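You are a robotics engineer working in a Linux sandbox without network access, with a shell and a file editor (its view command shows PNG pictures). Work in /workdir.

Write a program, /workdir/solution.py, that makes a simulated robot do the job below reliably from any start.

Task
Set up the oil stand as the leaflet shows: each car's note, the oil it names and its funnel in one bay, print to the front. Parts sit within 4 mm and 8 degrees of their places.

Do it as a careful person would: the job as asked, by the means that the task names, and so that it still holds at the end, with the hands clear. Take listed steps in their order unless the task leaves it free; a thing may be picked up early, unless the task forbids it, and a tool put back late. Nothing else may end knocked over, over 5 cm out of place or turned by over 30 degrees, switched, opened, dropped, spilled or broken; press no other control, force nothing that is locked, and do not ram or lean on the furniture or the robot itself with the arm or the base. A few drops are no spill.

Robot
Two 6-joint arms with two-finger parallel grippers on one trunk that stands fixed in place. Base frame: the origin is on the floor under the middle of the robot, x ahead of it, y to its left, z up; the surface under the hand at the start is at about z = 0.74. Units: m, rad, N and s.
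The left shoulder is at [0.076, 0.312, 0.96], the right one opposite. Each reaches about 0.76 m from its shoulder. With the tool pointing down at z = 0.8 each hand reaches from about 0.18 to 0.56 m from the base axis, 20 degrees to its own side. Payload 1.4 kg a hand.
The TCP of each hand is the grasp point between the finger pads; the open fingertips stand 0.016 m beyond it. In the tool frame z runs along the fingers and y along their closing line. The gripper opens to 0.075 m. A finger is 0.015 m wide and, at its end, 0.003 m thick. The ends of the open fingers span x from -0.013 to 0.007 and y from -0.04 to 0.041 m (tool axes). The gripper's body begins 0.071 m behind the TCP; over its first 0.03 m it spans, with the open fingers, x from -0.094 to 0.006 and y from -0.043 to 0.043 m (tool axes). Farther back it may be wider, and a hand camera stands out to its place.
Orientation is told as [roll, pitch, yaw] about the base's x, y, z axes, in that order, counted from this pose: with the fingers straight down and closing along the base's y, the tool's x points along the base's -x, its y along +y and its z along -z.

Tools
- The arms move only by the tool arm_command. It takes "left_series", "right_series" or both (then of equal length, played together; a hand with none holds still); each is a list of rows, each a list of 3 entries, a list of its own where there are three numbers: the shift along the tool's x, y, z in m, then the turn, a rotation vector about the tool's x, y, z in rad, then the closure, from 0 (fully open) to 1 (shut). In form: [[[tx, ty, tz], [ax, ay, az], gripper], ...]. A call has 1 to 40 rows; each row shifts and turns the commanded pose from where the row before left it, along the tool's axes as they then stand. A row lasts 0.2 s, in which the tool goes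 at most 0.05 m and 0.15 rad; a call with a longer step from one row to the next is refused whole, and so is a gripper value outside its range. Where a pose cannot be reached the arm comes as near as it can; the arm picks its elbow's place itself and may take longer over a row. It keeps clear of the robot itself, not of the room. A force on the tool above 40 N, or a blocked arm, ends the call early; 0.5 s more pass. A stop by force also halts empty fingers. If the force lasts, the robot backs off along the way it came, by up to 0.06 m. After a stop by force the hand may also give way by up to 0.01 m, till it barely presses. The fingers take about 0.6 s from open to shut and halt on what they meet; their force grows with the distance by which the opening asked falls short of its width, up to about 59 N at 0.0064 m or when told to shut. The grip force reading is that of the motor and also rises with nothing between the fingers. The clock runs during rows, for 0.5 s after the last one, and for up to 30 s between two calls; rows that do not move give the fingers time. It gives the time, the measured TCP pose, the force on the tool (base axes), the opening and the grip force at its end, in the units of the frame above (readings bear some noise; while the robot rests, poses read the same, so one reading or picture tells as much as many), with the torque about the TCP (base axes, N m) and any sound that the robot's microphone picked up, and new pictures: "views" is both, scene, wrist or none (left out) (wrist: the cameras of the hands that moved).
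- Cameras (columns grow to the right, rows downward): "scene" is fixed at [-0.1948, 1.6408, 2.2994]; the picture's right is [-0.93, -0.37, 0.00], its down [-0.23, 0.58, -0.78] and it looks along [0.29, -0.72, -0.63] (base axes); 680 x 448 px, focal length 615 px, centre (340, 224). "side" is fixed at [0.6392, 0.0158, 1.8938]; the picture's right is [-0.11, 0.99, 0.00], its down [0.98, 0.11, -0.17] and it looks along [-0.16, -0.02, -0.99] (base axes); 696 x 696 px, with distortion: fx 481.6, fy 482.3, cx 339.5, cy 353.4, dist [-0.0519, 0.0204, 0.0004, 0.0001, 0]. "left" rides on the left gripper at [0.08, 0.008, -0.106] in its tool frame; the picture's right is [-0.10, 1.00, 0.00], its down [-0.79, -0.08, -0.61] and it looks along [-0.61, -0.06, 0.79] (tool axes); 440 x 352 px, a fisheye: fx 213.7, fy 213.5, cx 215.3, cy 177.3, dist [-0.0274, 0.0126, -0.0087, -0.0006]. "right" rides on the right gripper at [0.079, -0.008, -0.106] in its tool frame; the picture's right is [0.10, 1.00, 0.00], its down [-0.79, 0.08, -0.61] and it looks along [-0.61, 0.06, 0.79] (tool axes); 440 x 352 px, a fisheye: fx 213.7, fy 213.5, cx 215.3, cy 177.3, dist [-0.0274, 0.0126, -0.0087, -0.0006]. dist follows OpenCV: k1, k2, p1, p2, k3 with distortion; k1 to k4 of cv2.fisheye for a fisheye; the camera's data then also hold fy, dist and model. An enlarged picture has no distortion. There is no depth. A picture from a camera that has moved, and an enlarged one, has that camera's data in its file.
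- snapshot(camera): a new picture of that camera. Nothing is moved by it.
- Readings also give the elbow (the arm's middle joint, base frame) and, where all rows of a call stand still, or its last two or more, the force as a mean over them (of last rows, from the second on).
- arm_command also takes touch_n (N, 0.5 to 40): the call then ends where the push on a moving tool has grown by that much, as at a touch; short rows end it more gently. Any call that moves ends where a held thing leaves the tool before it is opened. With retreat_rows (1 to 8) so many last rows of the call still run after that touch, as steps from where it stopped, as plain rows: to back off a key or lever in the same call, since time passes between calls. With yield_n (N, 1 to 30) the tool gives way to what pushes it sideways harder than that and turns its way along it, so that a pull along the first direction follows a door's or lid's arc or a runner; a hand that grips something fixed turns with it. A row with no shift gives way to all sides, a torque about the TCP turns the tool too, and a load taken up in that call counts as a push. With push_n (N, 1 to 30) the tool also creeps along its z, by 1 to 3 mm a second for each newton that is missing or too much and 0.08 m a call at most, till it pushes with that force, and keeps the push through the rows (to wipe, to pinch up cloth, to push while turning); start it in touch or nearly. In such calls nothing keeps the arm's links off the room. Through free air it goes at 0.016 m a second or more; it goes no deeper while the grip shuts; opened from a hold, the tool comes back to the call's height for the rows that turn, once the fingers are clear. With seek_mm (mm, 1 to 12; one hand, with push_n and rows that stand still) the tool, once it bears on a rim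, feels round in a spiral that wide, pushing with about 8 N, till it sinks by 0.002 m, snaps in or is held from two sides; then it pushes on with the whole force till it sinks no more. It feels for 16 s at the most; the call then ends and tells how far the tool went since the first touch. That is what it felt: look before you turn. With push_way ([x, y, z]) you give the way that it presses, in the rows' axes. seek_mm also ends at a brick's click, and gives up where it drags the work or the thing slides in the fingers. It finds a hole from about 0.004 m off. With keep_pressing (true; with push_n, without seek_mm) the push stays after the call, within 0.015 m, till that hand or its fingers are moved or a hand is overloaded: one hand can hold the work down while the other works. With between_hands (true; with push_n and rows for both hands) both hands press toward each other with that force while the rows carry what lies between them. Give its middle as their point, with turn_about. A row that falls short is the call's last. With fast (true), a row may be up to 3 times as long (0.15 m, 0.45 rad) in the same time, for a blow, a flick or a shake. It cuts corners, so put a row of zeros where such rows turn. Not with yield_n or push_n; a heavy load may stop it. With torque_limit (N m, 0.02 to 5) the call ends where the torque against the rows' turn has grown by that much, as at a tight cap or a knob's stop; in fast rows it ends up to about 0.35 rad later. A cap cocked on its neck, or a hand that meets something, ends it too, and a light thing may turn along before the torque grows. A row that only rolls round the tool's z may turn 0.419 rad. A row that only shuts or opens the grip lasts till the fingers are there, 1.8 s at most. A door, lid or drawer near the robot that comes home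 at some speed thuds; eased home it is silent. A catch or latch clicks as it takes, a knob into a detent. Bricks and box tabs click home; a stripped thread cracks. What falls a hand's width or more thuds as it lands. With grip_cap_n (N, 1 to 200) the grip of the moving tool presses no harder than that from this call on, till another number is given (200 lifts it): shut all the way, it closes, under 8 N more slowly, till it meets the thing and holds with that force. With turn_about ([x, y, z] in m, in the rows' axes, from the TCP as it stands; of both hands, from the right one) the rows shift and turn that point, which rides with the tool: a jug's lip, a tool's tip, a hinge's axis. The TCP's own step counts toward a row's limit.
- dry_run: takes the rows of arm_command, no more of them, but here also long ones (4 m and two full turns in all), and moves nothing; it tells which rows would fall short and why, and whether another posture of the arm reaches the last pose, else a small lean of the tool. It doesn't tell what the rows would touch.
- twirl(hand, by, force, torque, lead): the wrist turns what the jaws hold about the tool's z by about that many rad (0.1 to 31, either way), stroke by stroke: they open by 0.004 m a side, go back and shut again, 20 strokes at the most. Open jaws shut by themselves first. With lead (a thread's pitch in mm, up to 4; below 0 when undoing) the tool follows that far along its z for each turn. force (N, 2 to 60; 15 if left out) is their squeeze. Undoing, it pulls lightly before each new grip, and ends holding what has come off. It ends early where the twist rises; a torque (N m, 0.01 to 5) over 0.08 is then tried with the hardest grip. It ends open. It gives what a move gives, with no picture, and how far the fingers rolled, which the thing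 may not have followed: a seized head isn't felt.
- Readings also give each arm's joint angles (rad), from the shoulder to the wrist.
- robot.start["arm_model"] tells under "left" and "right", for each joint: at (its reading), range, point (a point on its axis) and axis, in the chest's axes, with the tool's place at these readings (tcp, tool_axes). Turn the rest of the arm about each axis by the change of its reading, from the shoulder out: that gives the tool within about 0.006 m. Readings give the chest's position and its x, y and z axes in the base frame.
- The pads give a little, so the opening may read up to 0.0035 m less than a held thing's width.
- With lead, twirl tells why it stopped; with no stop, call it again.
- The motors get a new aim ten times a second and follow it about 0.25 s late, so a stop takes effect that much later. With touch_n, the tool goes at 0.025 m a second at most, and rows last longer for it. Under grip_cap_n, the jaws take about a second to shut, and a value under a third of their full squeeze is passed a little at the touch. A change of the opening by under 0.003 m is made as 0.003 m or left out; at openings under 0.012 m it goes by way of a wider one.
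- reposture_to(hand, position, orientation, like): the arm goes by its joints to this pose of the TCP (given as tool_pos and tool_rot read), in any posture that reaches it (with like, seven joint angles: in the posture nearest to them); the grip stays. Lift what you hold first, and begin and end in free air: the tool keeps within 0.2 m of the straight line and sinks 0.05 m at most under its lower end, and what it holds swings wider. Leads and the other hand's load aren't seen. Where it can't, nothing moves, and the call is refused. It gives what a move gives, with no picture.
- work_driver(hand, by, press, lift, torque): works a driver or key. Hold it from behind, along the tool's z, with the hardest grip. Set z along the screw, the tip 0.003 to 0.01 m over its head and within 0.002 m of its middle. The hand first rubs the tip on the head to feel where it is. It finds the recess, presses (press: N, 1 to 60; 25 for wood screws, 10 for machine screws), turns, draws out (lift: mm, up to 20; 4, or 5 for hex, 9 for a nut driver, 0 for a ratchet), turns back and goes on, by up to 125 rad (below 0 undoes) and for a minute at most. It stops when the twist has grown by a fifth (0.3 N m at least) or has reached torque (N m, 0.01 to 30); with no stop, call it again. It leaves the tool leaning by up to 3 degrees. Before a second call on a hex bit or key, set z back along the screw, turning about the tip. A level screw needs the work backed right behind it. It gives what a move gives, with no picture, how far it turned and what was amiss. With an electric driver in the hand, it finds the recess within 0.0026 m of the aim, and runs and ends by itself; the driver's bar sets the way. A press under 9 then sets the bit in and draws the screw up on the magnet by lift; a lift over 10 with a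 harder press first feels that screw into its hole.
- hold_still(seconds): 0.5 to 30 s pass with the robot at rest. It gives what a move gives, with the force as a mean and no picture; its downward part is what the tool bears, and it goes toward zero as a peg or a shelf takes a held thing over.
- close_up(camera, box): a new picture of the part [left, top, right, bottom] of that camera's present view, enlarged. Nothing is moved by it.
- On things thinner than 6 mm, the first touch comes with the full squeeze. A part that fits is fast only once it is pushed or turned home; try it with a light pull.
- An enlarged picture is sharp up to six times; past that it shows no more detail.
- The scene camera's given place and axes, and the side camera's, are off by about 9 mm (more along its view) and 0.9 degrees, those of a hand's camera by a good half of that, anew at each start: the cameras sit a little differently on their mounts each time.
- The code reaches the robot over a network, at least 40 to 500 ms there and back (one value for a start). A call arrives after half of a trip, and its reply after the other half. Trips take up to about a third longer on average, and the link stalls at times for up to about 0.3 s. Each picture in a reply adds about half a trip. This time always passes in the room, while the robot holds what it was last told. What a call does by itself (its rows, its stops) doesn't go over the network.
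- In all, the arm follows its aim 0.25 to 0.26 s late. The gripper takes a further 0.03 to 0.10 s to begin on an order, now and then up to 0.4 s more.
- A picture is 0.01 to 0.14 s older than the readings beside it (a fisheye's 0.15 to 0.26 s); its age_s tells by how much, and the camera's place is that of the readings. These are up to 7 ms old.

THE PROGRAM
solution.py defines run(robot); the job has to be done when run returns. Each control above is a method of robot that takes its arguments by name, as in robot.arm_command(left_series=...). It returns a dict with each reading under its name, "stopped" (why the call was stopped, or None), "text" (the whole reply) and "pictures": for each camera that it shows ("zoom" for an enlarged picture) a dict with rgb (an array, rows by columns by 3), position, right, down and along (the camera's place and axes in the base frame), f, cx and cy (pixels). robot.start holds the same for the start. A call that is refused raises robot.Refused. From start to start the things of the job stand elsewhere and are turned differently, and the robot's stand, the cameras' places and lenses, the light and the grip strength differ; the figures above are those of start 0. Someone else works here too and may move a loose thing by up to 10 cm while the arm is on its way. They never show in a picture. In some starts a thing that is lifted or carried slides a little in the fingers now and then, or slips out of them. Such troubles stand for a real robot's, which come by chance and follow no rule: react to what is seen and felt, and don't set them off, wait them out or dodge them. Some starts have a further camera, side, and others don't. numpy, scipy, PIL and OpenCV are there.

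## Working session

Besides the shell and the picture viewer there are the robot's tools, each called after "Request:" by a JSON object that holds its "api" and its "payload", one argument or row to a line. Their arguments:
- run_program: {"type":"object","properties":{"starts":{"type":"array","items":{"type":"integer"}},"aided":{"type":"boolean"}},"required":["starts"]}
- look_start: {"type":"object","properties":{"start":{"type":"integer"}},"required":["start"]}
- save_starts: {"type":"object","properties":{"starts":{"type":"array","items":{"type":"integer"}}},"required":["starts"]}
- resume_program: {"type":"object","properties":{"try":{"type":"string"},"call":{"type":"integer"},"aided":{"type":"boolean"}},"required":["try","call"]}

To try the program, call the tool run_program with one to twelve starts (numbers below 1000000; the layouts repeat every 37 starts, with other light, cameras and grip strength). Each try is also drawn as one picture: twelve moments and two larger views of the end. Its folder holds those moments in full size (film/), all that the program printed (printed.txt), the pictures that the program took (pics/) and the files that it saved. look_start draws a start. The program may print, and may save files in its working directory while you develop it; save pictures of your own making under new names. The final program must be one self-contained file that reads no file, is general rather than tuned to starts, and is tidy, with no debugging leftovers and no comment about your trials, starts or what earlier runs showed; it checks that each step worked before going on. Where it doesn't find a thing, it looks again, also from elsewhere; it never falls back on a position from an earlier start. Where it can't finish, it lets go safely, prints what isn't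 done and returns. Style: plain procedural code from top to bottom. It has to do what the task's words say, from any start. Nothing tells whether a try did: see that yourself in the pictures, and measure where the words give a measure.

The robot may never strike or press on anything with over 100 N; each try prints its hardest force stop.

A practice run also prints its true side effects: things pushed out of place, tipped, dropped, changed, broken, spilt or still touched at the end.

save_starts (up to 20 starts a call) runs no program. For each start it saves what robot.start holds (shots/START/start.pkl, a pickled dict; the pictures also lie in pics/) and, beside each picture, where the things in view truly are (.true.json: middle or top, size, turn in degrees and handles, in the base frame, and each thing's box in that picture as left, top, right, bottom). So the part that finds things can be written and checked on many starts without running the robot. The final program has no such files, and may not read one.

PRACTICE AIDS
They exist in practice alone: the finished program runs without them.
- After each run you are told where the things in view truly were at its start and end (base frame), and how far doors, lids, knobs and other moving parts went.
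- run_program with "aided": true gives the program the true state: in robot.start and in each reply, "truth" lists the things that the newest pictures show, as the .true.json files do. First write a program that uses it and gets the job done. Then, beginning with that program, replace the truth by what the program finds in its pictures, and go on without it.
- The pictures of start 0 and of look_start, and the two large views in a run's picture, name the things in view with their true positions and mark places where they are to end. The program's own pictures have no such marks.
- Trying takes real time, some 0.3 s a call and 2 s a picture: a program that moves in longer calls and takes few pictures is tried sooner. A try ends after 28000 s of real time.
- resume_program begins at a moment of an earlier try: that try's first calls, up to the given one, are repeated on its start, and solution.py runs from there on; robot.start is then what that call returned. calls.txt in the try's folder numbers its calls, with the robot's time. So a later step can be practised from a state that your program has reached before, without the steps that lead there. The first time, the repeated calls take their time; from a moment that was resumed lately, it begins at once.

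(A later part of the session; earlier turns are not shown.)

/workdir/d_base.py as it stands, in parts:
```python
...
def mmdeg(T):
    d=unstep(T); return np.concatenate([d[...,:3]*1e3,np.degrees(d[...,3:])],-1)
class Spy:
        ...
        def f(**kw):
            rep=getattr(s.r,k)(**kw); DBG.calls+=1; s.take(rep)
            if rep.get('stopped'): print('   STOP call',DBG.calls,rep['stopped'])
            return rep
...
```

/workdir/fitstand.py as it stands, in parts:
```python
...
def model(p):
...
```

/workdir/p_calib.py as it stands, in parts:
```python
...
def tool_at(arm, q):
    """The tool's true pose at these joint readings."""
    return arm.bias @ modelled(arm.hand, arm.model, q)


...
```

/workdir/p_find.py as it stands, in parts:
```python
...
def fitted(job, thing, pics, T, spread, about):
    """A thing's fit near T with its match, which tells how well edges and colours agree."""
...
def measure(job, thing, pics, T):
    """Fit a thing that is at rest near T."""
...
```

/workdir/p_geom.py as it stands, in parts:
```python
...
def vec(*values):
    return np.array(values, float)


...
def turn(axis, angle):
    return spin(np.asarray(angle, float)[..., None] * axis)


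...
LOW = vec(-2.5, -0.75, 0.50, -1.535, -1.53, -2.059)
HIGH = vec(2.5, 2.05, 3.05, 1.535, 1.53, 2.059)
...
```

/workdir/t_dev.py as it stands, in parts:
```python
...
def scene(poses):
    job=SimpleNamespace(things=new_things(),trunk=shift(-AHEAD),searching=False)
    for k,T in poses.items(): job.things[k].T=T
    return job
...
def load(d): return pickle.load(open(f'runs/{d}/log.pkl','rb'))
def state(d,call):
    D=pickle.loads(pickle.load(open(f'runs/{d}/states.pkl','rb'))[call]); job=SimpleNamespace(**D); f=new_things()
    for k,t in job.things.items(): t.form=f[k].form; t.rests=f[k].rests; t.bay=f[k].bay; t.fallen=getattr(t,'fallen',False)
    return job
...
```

View /workdir/v/a.png

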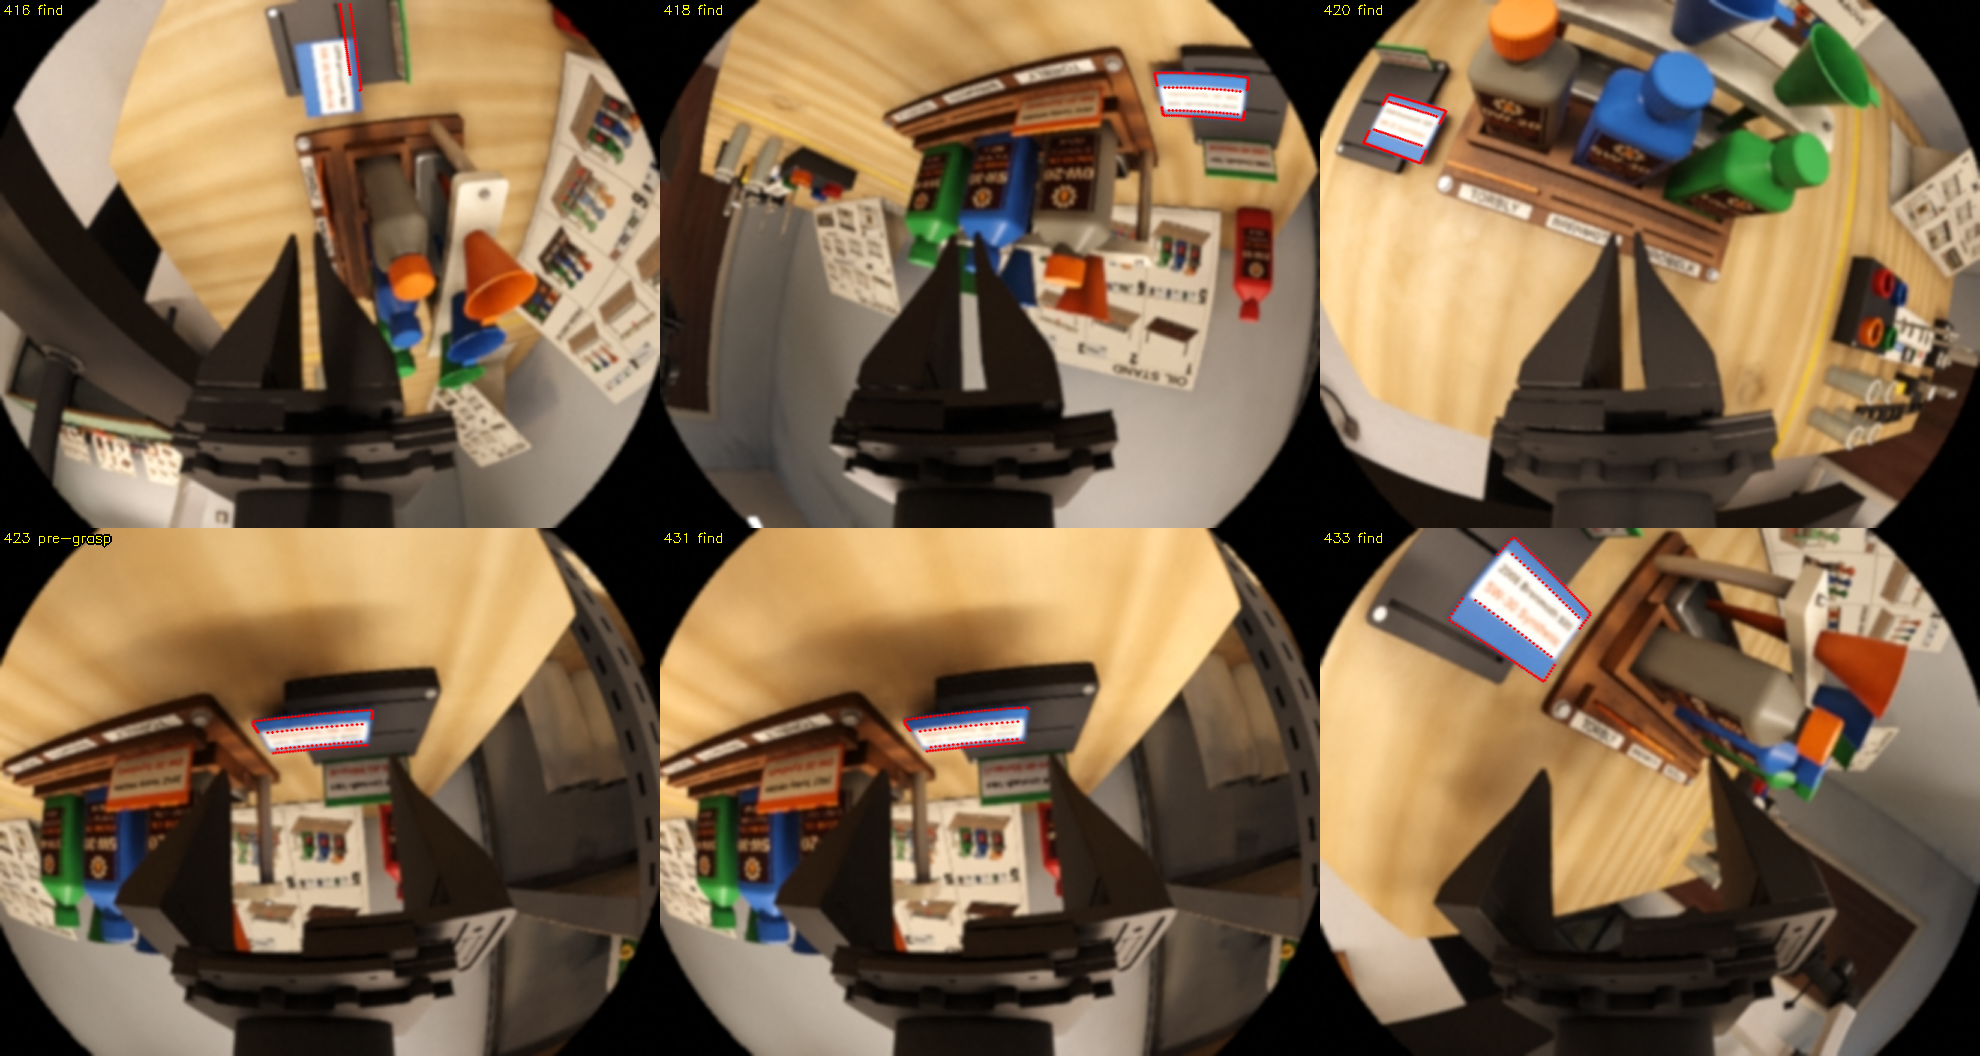

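```bash
cd /workdir && cat > t4.py <<'E'
M=pickle.load(open('runs/035_start53/moves.pkl','rb'))
job=state('035_start53',201)
for m in M:
    if 211<=m[0]<=226 and m[1]=='right':
        arm=job.arms[m[1]]
        print(m[0],len(m[2]),'aim',np.degrees(m[2][-1]).round(1),'q',np.degrees(m[4]).round(1),'sag',np.degrees(m[6]).round(1),'at',mmdeg(tool_at(arm,m[4]))[:3])
print(np.degrees(LOW),np.degrees(HIGH),np.degrees(arm.model[6:12]))
E
./mk t4.py; ./rng 035_start52 590 635 | cut -c1-170; ./rng 035_start55 470 493
```

```text
211 66 aim [  18.2   48.8   58.6   59.    71.8 -101.4] q [  18.5   48.8   58.2   59.5   71.1 -101.2] sag [-0.1 -0.2  0.1 -0.1  0.2  0.2] at [ 49.28 -79.59 288.09]
212 1 aim [  18.2   48.8   58.6   59.1   71.8 -101.4] q [  18.5   48.8   58.2   59.5   71.1 -101.2] sag [-0.1 -0.2  0.5 -0.4  0.3 -0.2] at [ 49.28 -79.59 288.09]
213 15 aim [ 18.5  60.4  40.1  79.3  73.5 -86.1] q [ 18.5  60.6  40.4  79.1  72.9 -86.3] sag [-0.1 -0.2  0.5 -0.4  0.3 -0.2] at [ 48.09 -79.38 273.38]
214 6 aim [ 18.4  60.6  39.5  79.8  73.4 -85.8] q [ 18.1  60.4  40.6  79.4  72.9 -85.7] sag [-0.2  0.  -0.2  0.1  0.2  0.2] at [ 49.03 -82.73 274.36]
215 6 aim [ 18.5  61.   38.7  80.1  73.4 -85.8] q [ 18.4  61.1  39.9  79.1  72.9 -86.1] sag [-0.   0.4 -0.9  0.4  0.1  0.2] at [ 49.65 -79.92 271.78]
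216 6 aim [ 18.5  60.9  38.5  80.6  73.3 -85.5] q [ 18.4  61.3  38.3  80.9  73.  -85.5] sag [-0.   0.3 -1.2  0.9  0.   0.4] at [ 48.67 -80.21 277.11]
217 1 aim [ 18.5  60.8  38.5  80.5  73.3 -85.5] q [ 18.4  61.3  38.3  80.9  73.  -85.5] sag [-0.1  0.1 -0.4  0.1 -0.1  0.3] at [ 48.67 -80.21 277.11]
220 9 aim [ 18.4  66.7  29.1  87.2  72.3 -83.1] q [ 18.4  65.1  32.   80.8  72.  -83.5] sag [-0.1  0.1 -0.4  0.1 -0.1  0.3] at [ 57.1  -77.63 269.08]
221 9 aim [ 18.3  67.7  28.6  87.9  72.3 -82.9] q [ 18.3  66.4  30.1  80.4  71.8 -83.1] sag [-0.2  1.  -2.1  3.4 -0.1  0.5] at [ 60.95 -77.49 265.5 ]
222 10 aim [ 18.3  67.7  28.6  87.9  72.4 -83. ] q [ 18.3  67.8  28.8  80.   71.9 -82.6] sag [-0.1  1.  -1.6  3.4  0.   0.4] at [ 63.43 -76.67 259.44]
223 10 aim [ 18.4  66.7  28.9  87.9  72.5 -83.3] q [ 18.3  65.4  30.8  80.6  72.  -83.5] sag [-0.1  0.1 -0.6  3.4  0.1  0. ] at [ 59.27 -77.95 271.8 ]
224 1 aim [ 18.4  66.7  28.9  87.9  72.5 -83.4] q [ 18.3  65.4  30.8  80.6  72.  -83.5] sag [-0.1  0.8 -1.5  3.4  0.   0.2] at [ 59.27 -77.95 271.8 ]
225 9 aim [ 18.1  65.1  28.6  87.9  72.2 -83.1] q [ 18.1  65.1  29.8  80.4  72.1 -83.4] sag [-0.1  0.8 -1.5  3.4  0.   0.2] at [ 60.97 -78.91 279.  ]
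[-143.24  -42.97   28.65  -87.95  -87.66 -117.97] [143.24 117.46 174.75  87.95  87.66 117.97] [-0.09  0.82 -1.07  3.65 -0.89  0.19]
590 1498 hover green note miss [0 -0.9 0.3] [-0.1 -0.3 -0.1] w 1.1 F [0 0.1 -0.1] g 52
591 1500 down 1 green note miss [1.4 0.3 4.8] [-0.2 -0.3 0.1] w 1.1 F [0.5 -0.7 -0.1] g 52
592 1504 bottom green note miss [1 -0.5 0.] [-0.4 -0.3 0.2] w 1.1 F [-1.6 1.4 1.4] g 52
593 1505 in hand green note m 0.07/0.49/10 at [-62.9 -74.8 29.5] r [0.5 -6.2 0.6] d [4.9 -0.8 3.1 0.4 1 -0.6] stand 0.68 true [-62.5 -78 34.] yaw -90 tilt 7
594 1506 watched green note m 0.19/0.57/63 at [-62.7 -78.6 34.5] r [0.3 -6.5 0.3] d [-0.3 -0.1 -0.3 0.2 0.7 -0.2] stand 0.68 true [-62.5 -78 34.] yaw -90 tilt 7
599 1512 find green note m 0.78/0.78/113 at [-62.3 -78.8 34.7] r [-0.2 -7.1 -0.2] true [-62.5 -78 34.] yaw -90 tilt 6
605 1536 find orange funnel m 0.51/0.74/128 at [47.7 72.5 106.7] r [0.5 0.7 -1.3] true [49.5 74 105.] yaw -90 tilt 2
605 1536 find blue funnel m 0.68/0.84/95 at [48.8 -5.3 104.9] r [-2.3 1.1 -1.5] true [49.5 -5 105.] yaw -90 tilt 2
605 1536 find green funnel m 0.70/0.82/144 at [49.4 -83.2 104.6] r [-0.8 1.5 -0.2] true [49.5 -83 105.] yaw -89 tilt 0
605 1536 find grey bottle m 0.53/0.53/257 at [-9.3 77.2 83.5] r [0.1 -0.9 2.3] true [-9.5 77 83.] yaw -90 tilt 0
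605 1536 find blue bottle m 0.55/0.59/238 at [-11.1 1.6 83.6] r [0.4 -0.9 -0.7] true [-11.5 1 83.] yaw -91 tilt 0
605 1536 find green bottle m 0.52/0.63/224 at [-10.9 -78.2 82.8] r [0.1 -0.8 0.5] true [-11.5 -79 83.] yaw -90 tilt 0
605 1536 find orange note m 0.17/0.47/95 at [-66.6 75.9 43.5] r [-0.2 -7.2 -1.] true [-62.5 78 34.] yaw -90 tilt 6
608 1548 find orange note m 0.26/0.43/213 at [-62.3 77.1 34.4] r [-0 0 2.5] true [-62.5 78 34.] yaw -90 tilt 6
610 1554 find orange note m 0.27/0.46/213 at [-60.5 76.1 34.5] r [0 0 -1.6] true [-62.5 78 34.] yaw -90 tilt 6
612 1560 find orange note m 0.61/0.61/260 at [-63.2 78.8 35.4] r [-0.4 -5.2 -0.2] true [-62.5 78 34.] yaw -90 tilt 6
612 1560 find blue note m 0.71/0.71/166 at [-60.8 1 35.] r [-1 10.5 -0.4] true [-58.5 1 34.] yaw -90 tilt 5
612 1560 find green note m 0.33/0.55/111 at [-61.7 -77.8 34.4] r [0 0 -0.5] true [-62.5 -78 34.] yaw -90 tilt 6
615 1584 find green note m 0.49/0.59/145 at [-62.6 -79.3 40.5] r [1.5 -8.5 0.3] true [-62.5 -78 34.] yaw -90 tilt 6
618 1595 find green note m 0.49/0.59/145 at [-62.6 -79.3 40.5] r [1.5 -8.5 0.3] true [-62.5 -78 34.] yaw -90 tilt 6
SETBACK call 618 a part has left its place
PLAN call 618 blue note set w68 cost 1.4 left yaw -0 lean 60 y 0 to [-60.5 0 10.4 0 0 0.]
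621 1602 pre-grasp blue note m 0.31/0.36/132 at [-65.3 1.3 37.] r [0.5 20.5 -1.3] true [-58.5 1 34.] yaw -90 tilt 5
MOVED 624 blue oil note [-58.5 1 34.] -90.0 at 623 -> [-57.5 -2 39.] -91.0 12
624 1611 gripped blue note miss [-0.2 2.2 -4.4] [0.3 0.7 -0.] w 0.0 F [-1.3 0.1 -0.3] g 30
SETBACK call 624 the fingers missed the blue note
629 1617 find blue note m 0.51/0.54/114 at [-59.9 -1.2 40.8] r [6.6 19.2 -7.2] true [-57.5 -2 39.] yaw -91 tilt 11
632 1631 find blue note m 0.73/0.73/192 at [-58.4 -1.6 39.8] r [9.1 8.1 -1.] true [-57.5 -2 39.] yaw -91 tilt 11
635 1654 find blue note m 0.71/0.71/244 at [-58.2 -1.6 39.9] r [8.3 7.9 -1.] true [-57.5 -2 39.] yaw -91 tilt 11
PLAN call 635 blue note stop w68 cost 8.9 left yaw -0 lean 70 y 0 to [-133 50.8 1 90.7 52.4 -90.7]
472 1376 find blue funnel m 0.61/0.73/194 at [45.8 -3.1 104.6] r [1 -0.5 -59.1] true [45.5 -3 105.] yaw -148 tilt 1
PLAN call 472 blue funnel twist w56 cost 0.5 right yaw 70 lean 55 y 8 to [49.5 0 33 0 0 0.]
476 1391 pre-grasp blue funnel m 0.59/0.76/99 at [48.4 -0.9 105.2] r [-1.7 0.7 -56.4] true [45.5 -3 105.] yaw -148 tilt 1
MOVED 478 small orange funnel [48.5 72 105.] -93.0 at 477 -> [48.5 74 105.] -79.0 7
MOVED 479 small orange funnel [48.5 74 105.] -79.0 at 478 -> [49.5 74 104.] -71.0 4
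479 1397 gripped blue funnel miss [0.9 -0.4 0.5] [0 0.1 0.3] w 52.8 F [0.1 -0.4 0.6] g 7
481 1405 in hand blue funnel m 0.69/0.69/43 at [49.8 -6.4 105.5] r [-3.1 -2.3 -1.6] d [1.5 0.5 0.7 3.4 2.2 -1.8] stand 0.71 true [49.5 -6 106.] yaw -92 tilt 3
483 1411 watched blue funnel m 0.84/0.84/105 at [50 -5.9 106.4] r [0.8 -3.1 0.1] d [3.1 -0.1 -3.6 1.7 -1.8 -2.3] stand 0.71 true [49.5 -6 106.] yaw -92 tilt 3
485 1415 bottom blue funnel miss [0.1 0.6 0.4] [0 0.3 -0.1] w 52.8 F [1 1.1 0.9] g 6
490 1421 find blue funnel m 0.71/0.71/189 at [49.9 -6.1 104.8] r [-0.2 0.6 3.3] true [49.5 -5 105.] yaw -92 tilt 1
493 1431 find blue funnel m 0.68/0.70/243 at [49.2 -5.4 105.1] r [-1 0.5 -2.6] true [49.5 -5 105.] yaw -92 tilt 1
PLAN call 493 green funnel set w56 cost 3.0 right yaw 75 lean 90 y 12 to [49.5 -78 33 0 0 0.]
```

```bash
cd /workdir && cat > t20.py <<'E'
import re
def parse(tr):
    m=re.match(r'true \[(.*)\] yaw (\S+) tilt (\S+)$',tr)
    return None if not m else (np.array(m[1].split(),float),float(m[2]),float(m[3]))
rows=[]
for d in sys.argv[1:]:
    prev=None
    for tag,name,T,T0,pic,poses,tr in load(d):
        t=parse(tr)
        if not name.endswith('note') or t is None or T0 is None or tag not in('find','pre-grasp'): prev=None; continue
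        job=scene(poses); th=job.things[name]
        if np.linalg.norm(t[0]-cen(th,th.goal))>30: continue
        pics=(prev[1] if prev and prev[0]==(name,tag) and pic.n-prev[1][-1].n<5 else [])+[pic]; prev=((name,tag),pics)
        S=[fitted(job,th,pics,th.goal@turn(Y,a),vec(.0008,.001,.0008,.008,.015,.008),th.goal) for a in (-.1,.1)]
        s=max(S,key=lambda f:f.match*f.met); f=measure(job,th,pics,T0)
        ok=abs(t[0][2]-34)<1.5 and t[2]<8
        print(d[4:],pic.n,name[:4],len(pics),'OK ' if ok else 'BAD',t[0],t[2],'seat %.2f/%.2f/%d'%(s.match,s.met,s.count),'free %.2f/%.2f/%d'%(f.match,f.met,f.count),(cen(th,f.T)-t[0]).round(),'ratio %.2f'%(s.met/max(f.met,.01)))
E
./mk t20.py 035_start52 035_start51 > v/o1.txt & ./mk t20.py 035_start53 035_start55 030_start41 030_start42 > v/o2.txt; wait; grep BAD v/o1.txt v/o2.txt | cut -c10-; grep -h OK v/o1.txt v/o2.txt | sort -k1,1 | awk '{print $NF, $0}' | sort -n | head -30 | cut -c6-; grep -c OK v/o1.txt v/o2.txt
```

```text
start52 629 blue 1 BAD [-57.5  -2.   39. ] 11.0 seat 0.16/0.21/90 free 0.51/0.54/114 [-2.  1.  2.] ratio 0.40
start52 632 blue 2 BAD [-57.5  -2.   39. ] 11.0 seat 0.46/0.46/178 free 0.73/0.73/192 [-1.  0.  1.] ratio 0.63
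start52 635 blue 3 BAD [-57.5  -2.   39. ] 11.0 seat 0.50/0.50/230 free 0.69/0.70/247 [-1.  0.  0.] ratio 0.71
start52 638 blue 1 BAD [-57.5  -2.   39. ] 11.0 seat 0.16/0.25/87 free 0.80/0.80/92 [-4.  0.  0.] ratio 0.31
start52 646 blue 1 BAD [-46.5  10.   40. ] 36.0 seat 0.30/0.30/86 free 0.32/0.32/86 [-14. -11.  -6.] ratio 0.92
start52 650 blue 2 BAD [-46.5  10.   40. ] 36.0 seat 0.41/0.41/122 free 0.51/0.51/117 [-10.  -0.  -6.] ratio 0.79
start52 655 blue 1 BAD [-46.5  10.   40. ] 36.0 seat 0.64/0.72/48 free 0.79/0.79/128 [ -5. -14.  10.] ratio 0.92
start52 660 blue 1 BAD [-46.5  10.   40. ] 36.0 seat 0.28/0.30/89 free 0.87/0.87/93 [ 0. -0. -0.] ratio 0.35
start52 668 blue 1 BAD [-47.5  10.   40. ] 36.0 seat 0.29/0.29/90 free 0.87/0.87/91 [ 0. -0.  0.] ratio 0.33
start52 670 blue 2 BAD [-47.5  10.   40. ] 36.0 seat 0.43/0.43/126 free 0.91/0.91/208 [ 0. -0.  0.] ratio 0.47
start52 674 blue 1 BAD [-47.5  10.   40. ] 36.0 seat 0.18/0.25/90 free 0.89/0.89/92 [-2.  0.  1.] ratio 0.28
start52 682 blue 1 BAD [-46.5   3.   40. ] 35.0 seat 0.34/0.35/88 free 0.73/0.73/97 [-3.  5.  1.] ratio 0.48
start52 685 blue 2 BAD [-46.5   3.   40. ] 35.0 seat 0.19/0.38/182 free 0.72/0.72/213 [-0.  5.  0.] ratio 0.53
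start52 688 blue 1 BAD [-46.5   3.   40. ] 35.0 seat 0.01/0.03/88 free 0.88/0.88/97 [ 1. -0. -0.] ratio 0.04
start52 1067 oran 1 BAD [-58.5  97.   42. ] 16.0 seat 0.25/0.59/35 free 0.95/0.95/36 [  4.  -7. -12.] ratio 0.62
start52 1069 oran 2 BAD [-58.5  97.   42. ] 16.0 seat 0.50/0.57/124 free 0.72/0.72/146 [ 1. -2. -5.] ratio 0.80
start52 1071 oran 3 BAD [-58.5  97.   42. ] 16.0 seat 0.25/0.46/214 free 0.64/0.64/268 [0. 0. 0.] ratio 0.72
start52 1079 oran 1 BAD [-58.5  97.   42. ] 16.0 seat 0.02/0.27/88 free 0.84/0.84/104 [-1.  0.  0.] ratio 0.32
start55 705 oran 1 OK  [-62.5  78.   34. ] 6.0 seat 0.00/0.37/45 free 0.00/0.70/48 [-2.  1.  1.] ratio 0.53
start52 1021 gree 1 OK  [-60.5 -79.   34. ] 0.0 seat 0.02/0.52/25 free 0.90/0.90/30 [ 1. -2.  4.] ratio 0.57
start52 1109 gree 1 OK  [-62.5 -78.   34. ] 6.0 seat 0.50/0.50/90 free 0.87/0.87/88 [ 5.  0. -2.] ratio 0.57
start51 452 oran 3 OK  [-62.5  79.   34. ] 6.0 seat 0.33/0.41/171 free 0.44/0.58/150 [ 2. -1. -4.] ratio 0.72
start55 746 oran 2 OK  [-62.5  78.   34. ] 6.0 seat 0.35/0.65/90 free 0.64/0.88/88 [-1. -6. -7.] ratio 0.74
start41 404 oran 1 OK  [-62.5  78.   34. ] 6.0 seat 0.32/0.74/53 free 0.14/0.99/12 [0. 0. 2.] ratio 0.75
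start42 380 blue 1 OK  [-62.5  -0.   34. ] 6.0 seat 0.58/0.58/89 free 0.73/0.73/89 [ 2. -0.  1.] ratio 0.80
start52 605 oran 1 OK  [-62.5  78.   34. ] 6.0 seat 0.27/0.39/82 free 0.03/0.49/88 [1. 2. 2.] ratio 0.80
start42 528 gree 1 OK  [-62.5 -77.   34. ] 6.0 seat 0.52/0.52/89 free 0.65/0.65/89 [3. 0. 1.] ratio 0.81
start51 565 gree 2 OK  [-62.5 -78.   34. ] 6.0 seat 0.66/0.66/134 free 0.82/0.82/114 [ 3. -1. -3.] ratio 0.81
start41 408 gree 1 OK  [-62.5 -79.   34. ] 6.0 seat 0.63/0.63/90 free 0.76/0.76/90 [2. 0. 2.] ratio 0.82
start42 533 gree 3 OK  [-62.5 -77.   34. ] 6.0 seat 0.55/0.55/267 free 0.66/0.66/231 [ 3. -1.  1.] ratio 0.83
start51 449 oran 2 OK  [-62.5  79.   34. ] 6.0 seat 0.08/0.58/139 free 0.43/0.70/99 [ 2. -1. -4.] ratio 0.83
start52 1058 gree 1 OK  [-62.5 -78.   34. ] 6.0 seat 0.46/0.68/20 free 0.44/0.82/16 [1. 0. 1.] ratio 0.83
start42 440 gree 1 OK  [-62.5 -78.   34. ] 6.0 seat 0.70/0.70/81 free 0.76/0.82/89 [4. 1. 1.] ratio 0.86
start41 447 gree 1 OK  [-62.5 -79.   34. ] 6.0 seat 0.62/0.62/88 free 0.71/0.71/88 [ 5. -0. -1.] ratio 0.87
start42 522 blue 2 OK  [-62.5   1.   34. ] 6.0 seat 0.51/0.55/178 free 0.42/0.63/182 [1. 1. 3.] ratio 0.87
start52 612 oran 4 OK  [-62.5  78.   34. ] 6.0 seat 0.55/0.55/260 free 0.61/0.62/270 [-1.  1.  2.] ratio 0.88
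start51 468 gree 3 OK  [-62.5 -78.   34. ] 6.0 seat 0.60/0.60/224 free 0.67/0.67/228 [ 4. -0.  1.] ratio 0.89
start51 472 gree 1 OK  [-62.5 -78.   34. ] 6.0 seat 0.32/0.78/15 free 0.24/0.88/23 [ 0. -2.  7.] ratio 0.89
start41 410 gree 2 OK  [-62.5 -79.   34. ] 6.0 seat 0.56/0.56/175 free 0.62/0.62/180 [2. 0. 2.] ratio 0.91
start51 455 blue 1 OK  [-62.5   1.   34. ] 6.0 seat 0.64/0.64/90 free 0.70/0.70/90 [ 4. -1.  2.] ratio 0.91
start52 1074 gree 1 OK  [-62.5 -78.   34. ] 6.0 seat 0.64/0.64/76 free 0.71/0.71/88 [6. 0. 0.] ratio 0.91
start42 408 blue 1 OK  [-62.5   1.   34. ] 6.0 seat 0.53/0.67/36 free 0.51/0.72/35 [0. 2. 2.] ratio 0.92
start42 476 gree 2 OK  [-62.5 -77.   34. ] 6.0 seat 0.66/0.66/102 free 0.71/0.71/91 [-0. -0. -3.] ratio 0.92
start51 465 gree 2 OK  [-62.5 -78.   34. ] 6.0 seat 0.70/0.70/136 free 0.76/0.76/139 [4. 0. 1.] ratio 0.92
start51 563 gree 1 OK  [-62.5 -78.   34. ] 6.0 seat 0.42/0.59/88 free 0.48/0.64/83 [1. 1. 0.] ratio 0.92
start53 482 gree 3 OK  [-62.5 -78.   34. ] 6.0 seat 0.53/0.53/264 free 0.58/0.58/267 [2. 0. 1.] ratio 0.92
start41 413 gree 3 OK  [-62.5 -79.   34. ] 6.0 seat 0.51/0.51/268 free 0.55/0.55/269 [1. 0. 2.] ratio 0.93
start51 447 oran 1 OK  [-62.5  79.   34. ] 6.0 seat 0.51/0.87/46 free 0.34/0.94/44 [ 2. -2. -1.] ratio 0.93
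v/o1.txt:60
v/o2.txt:66
```

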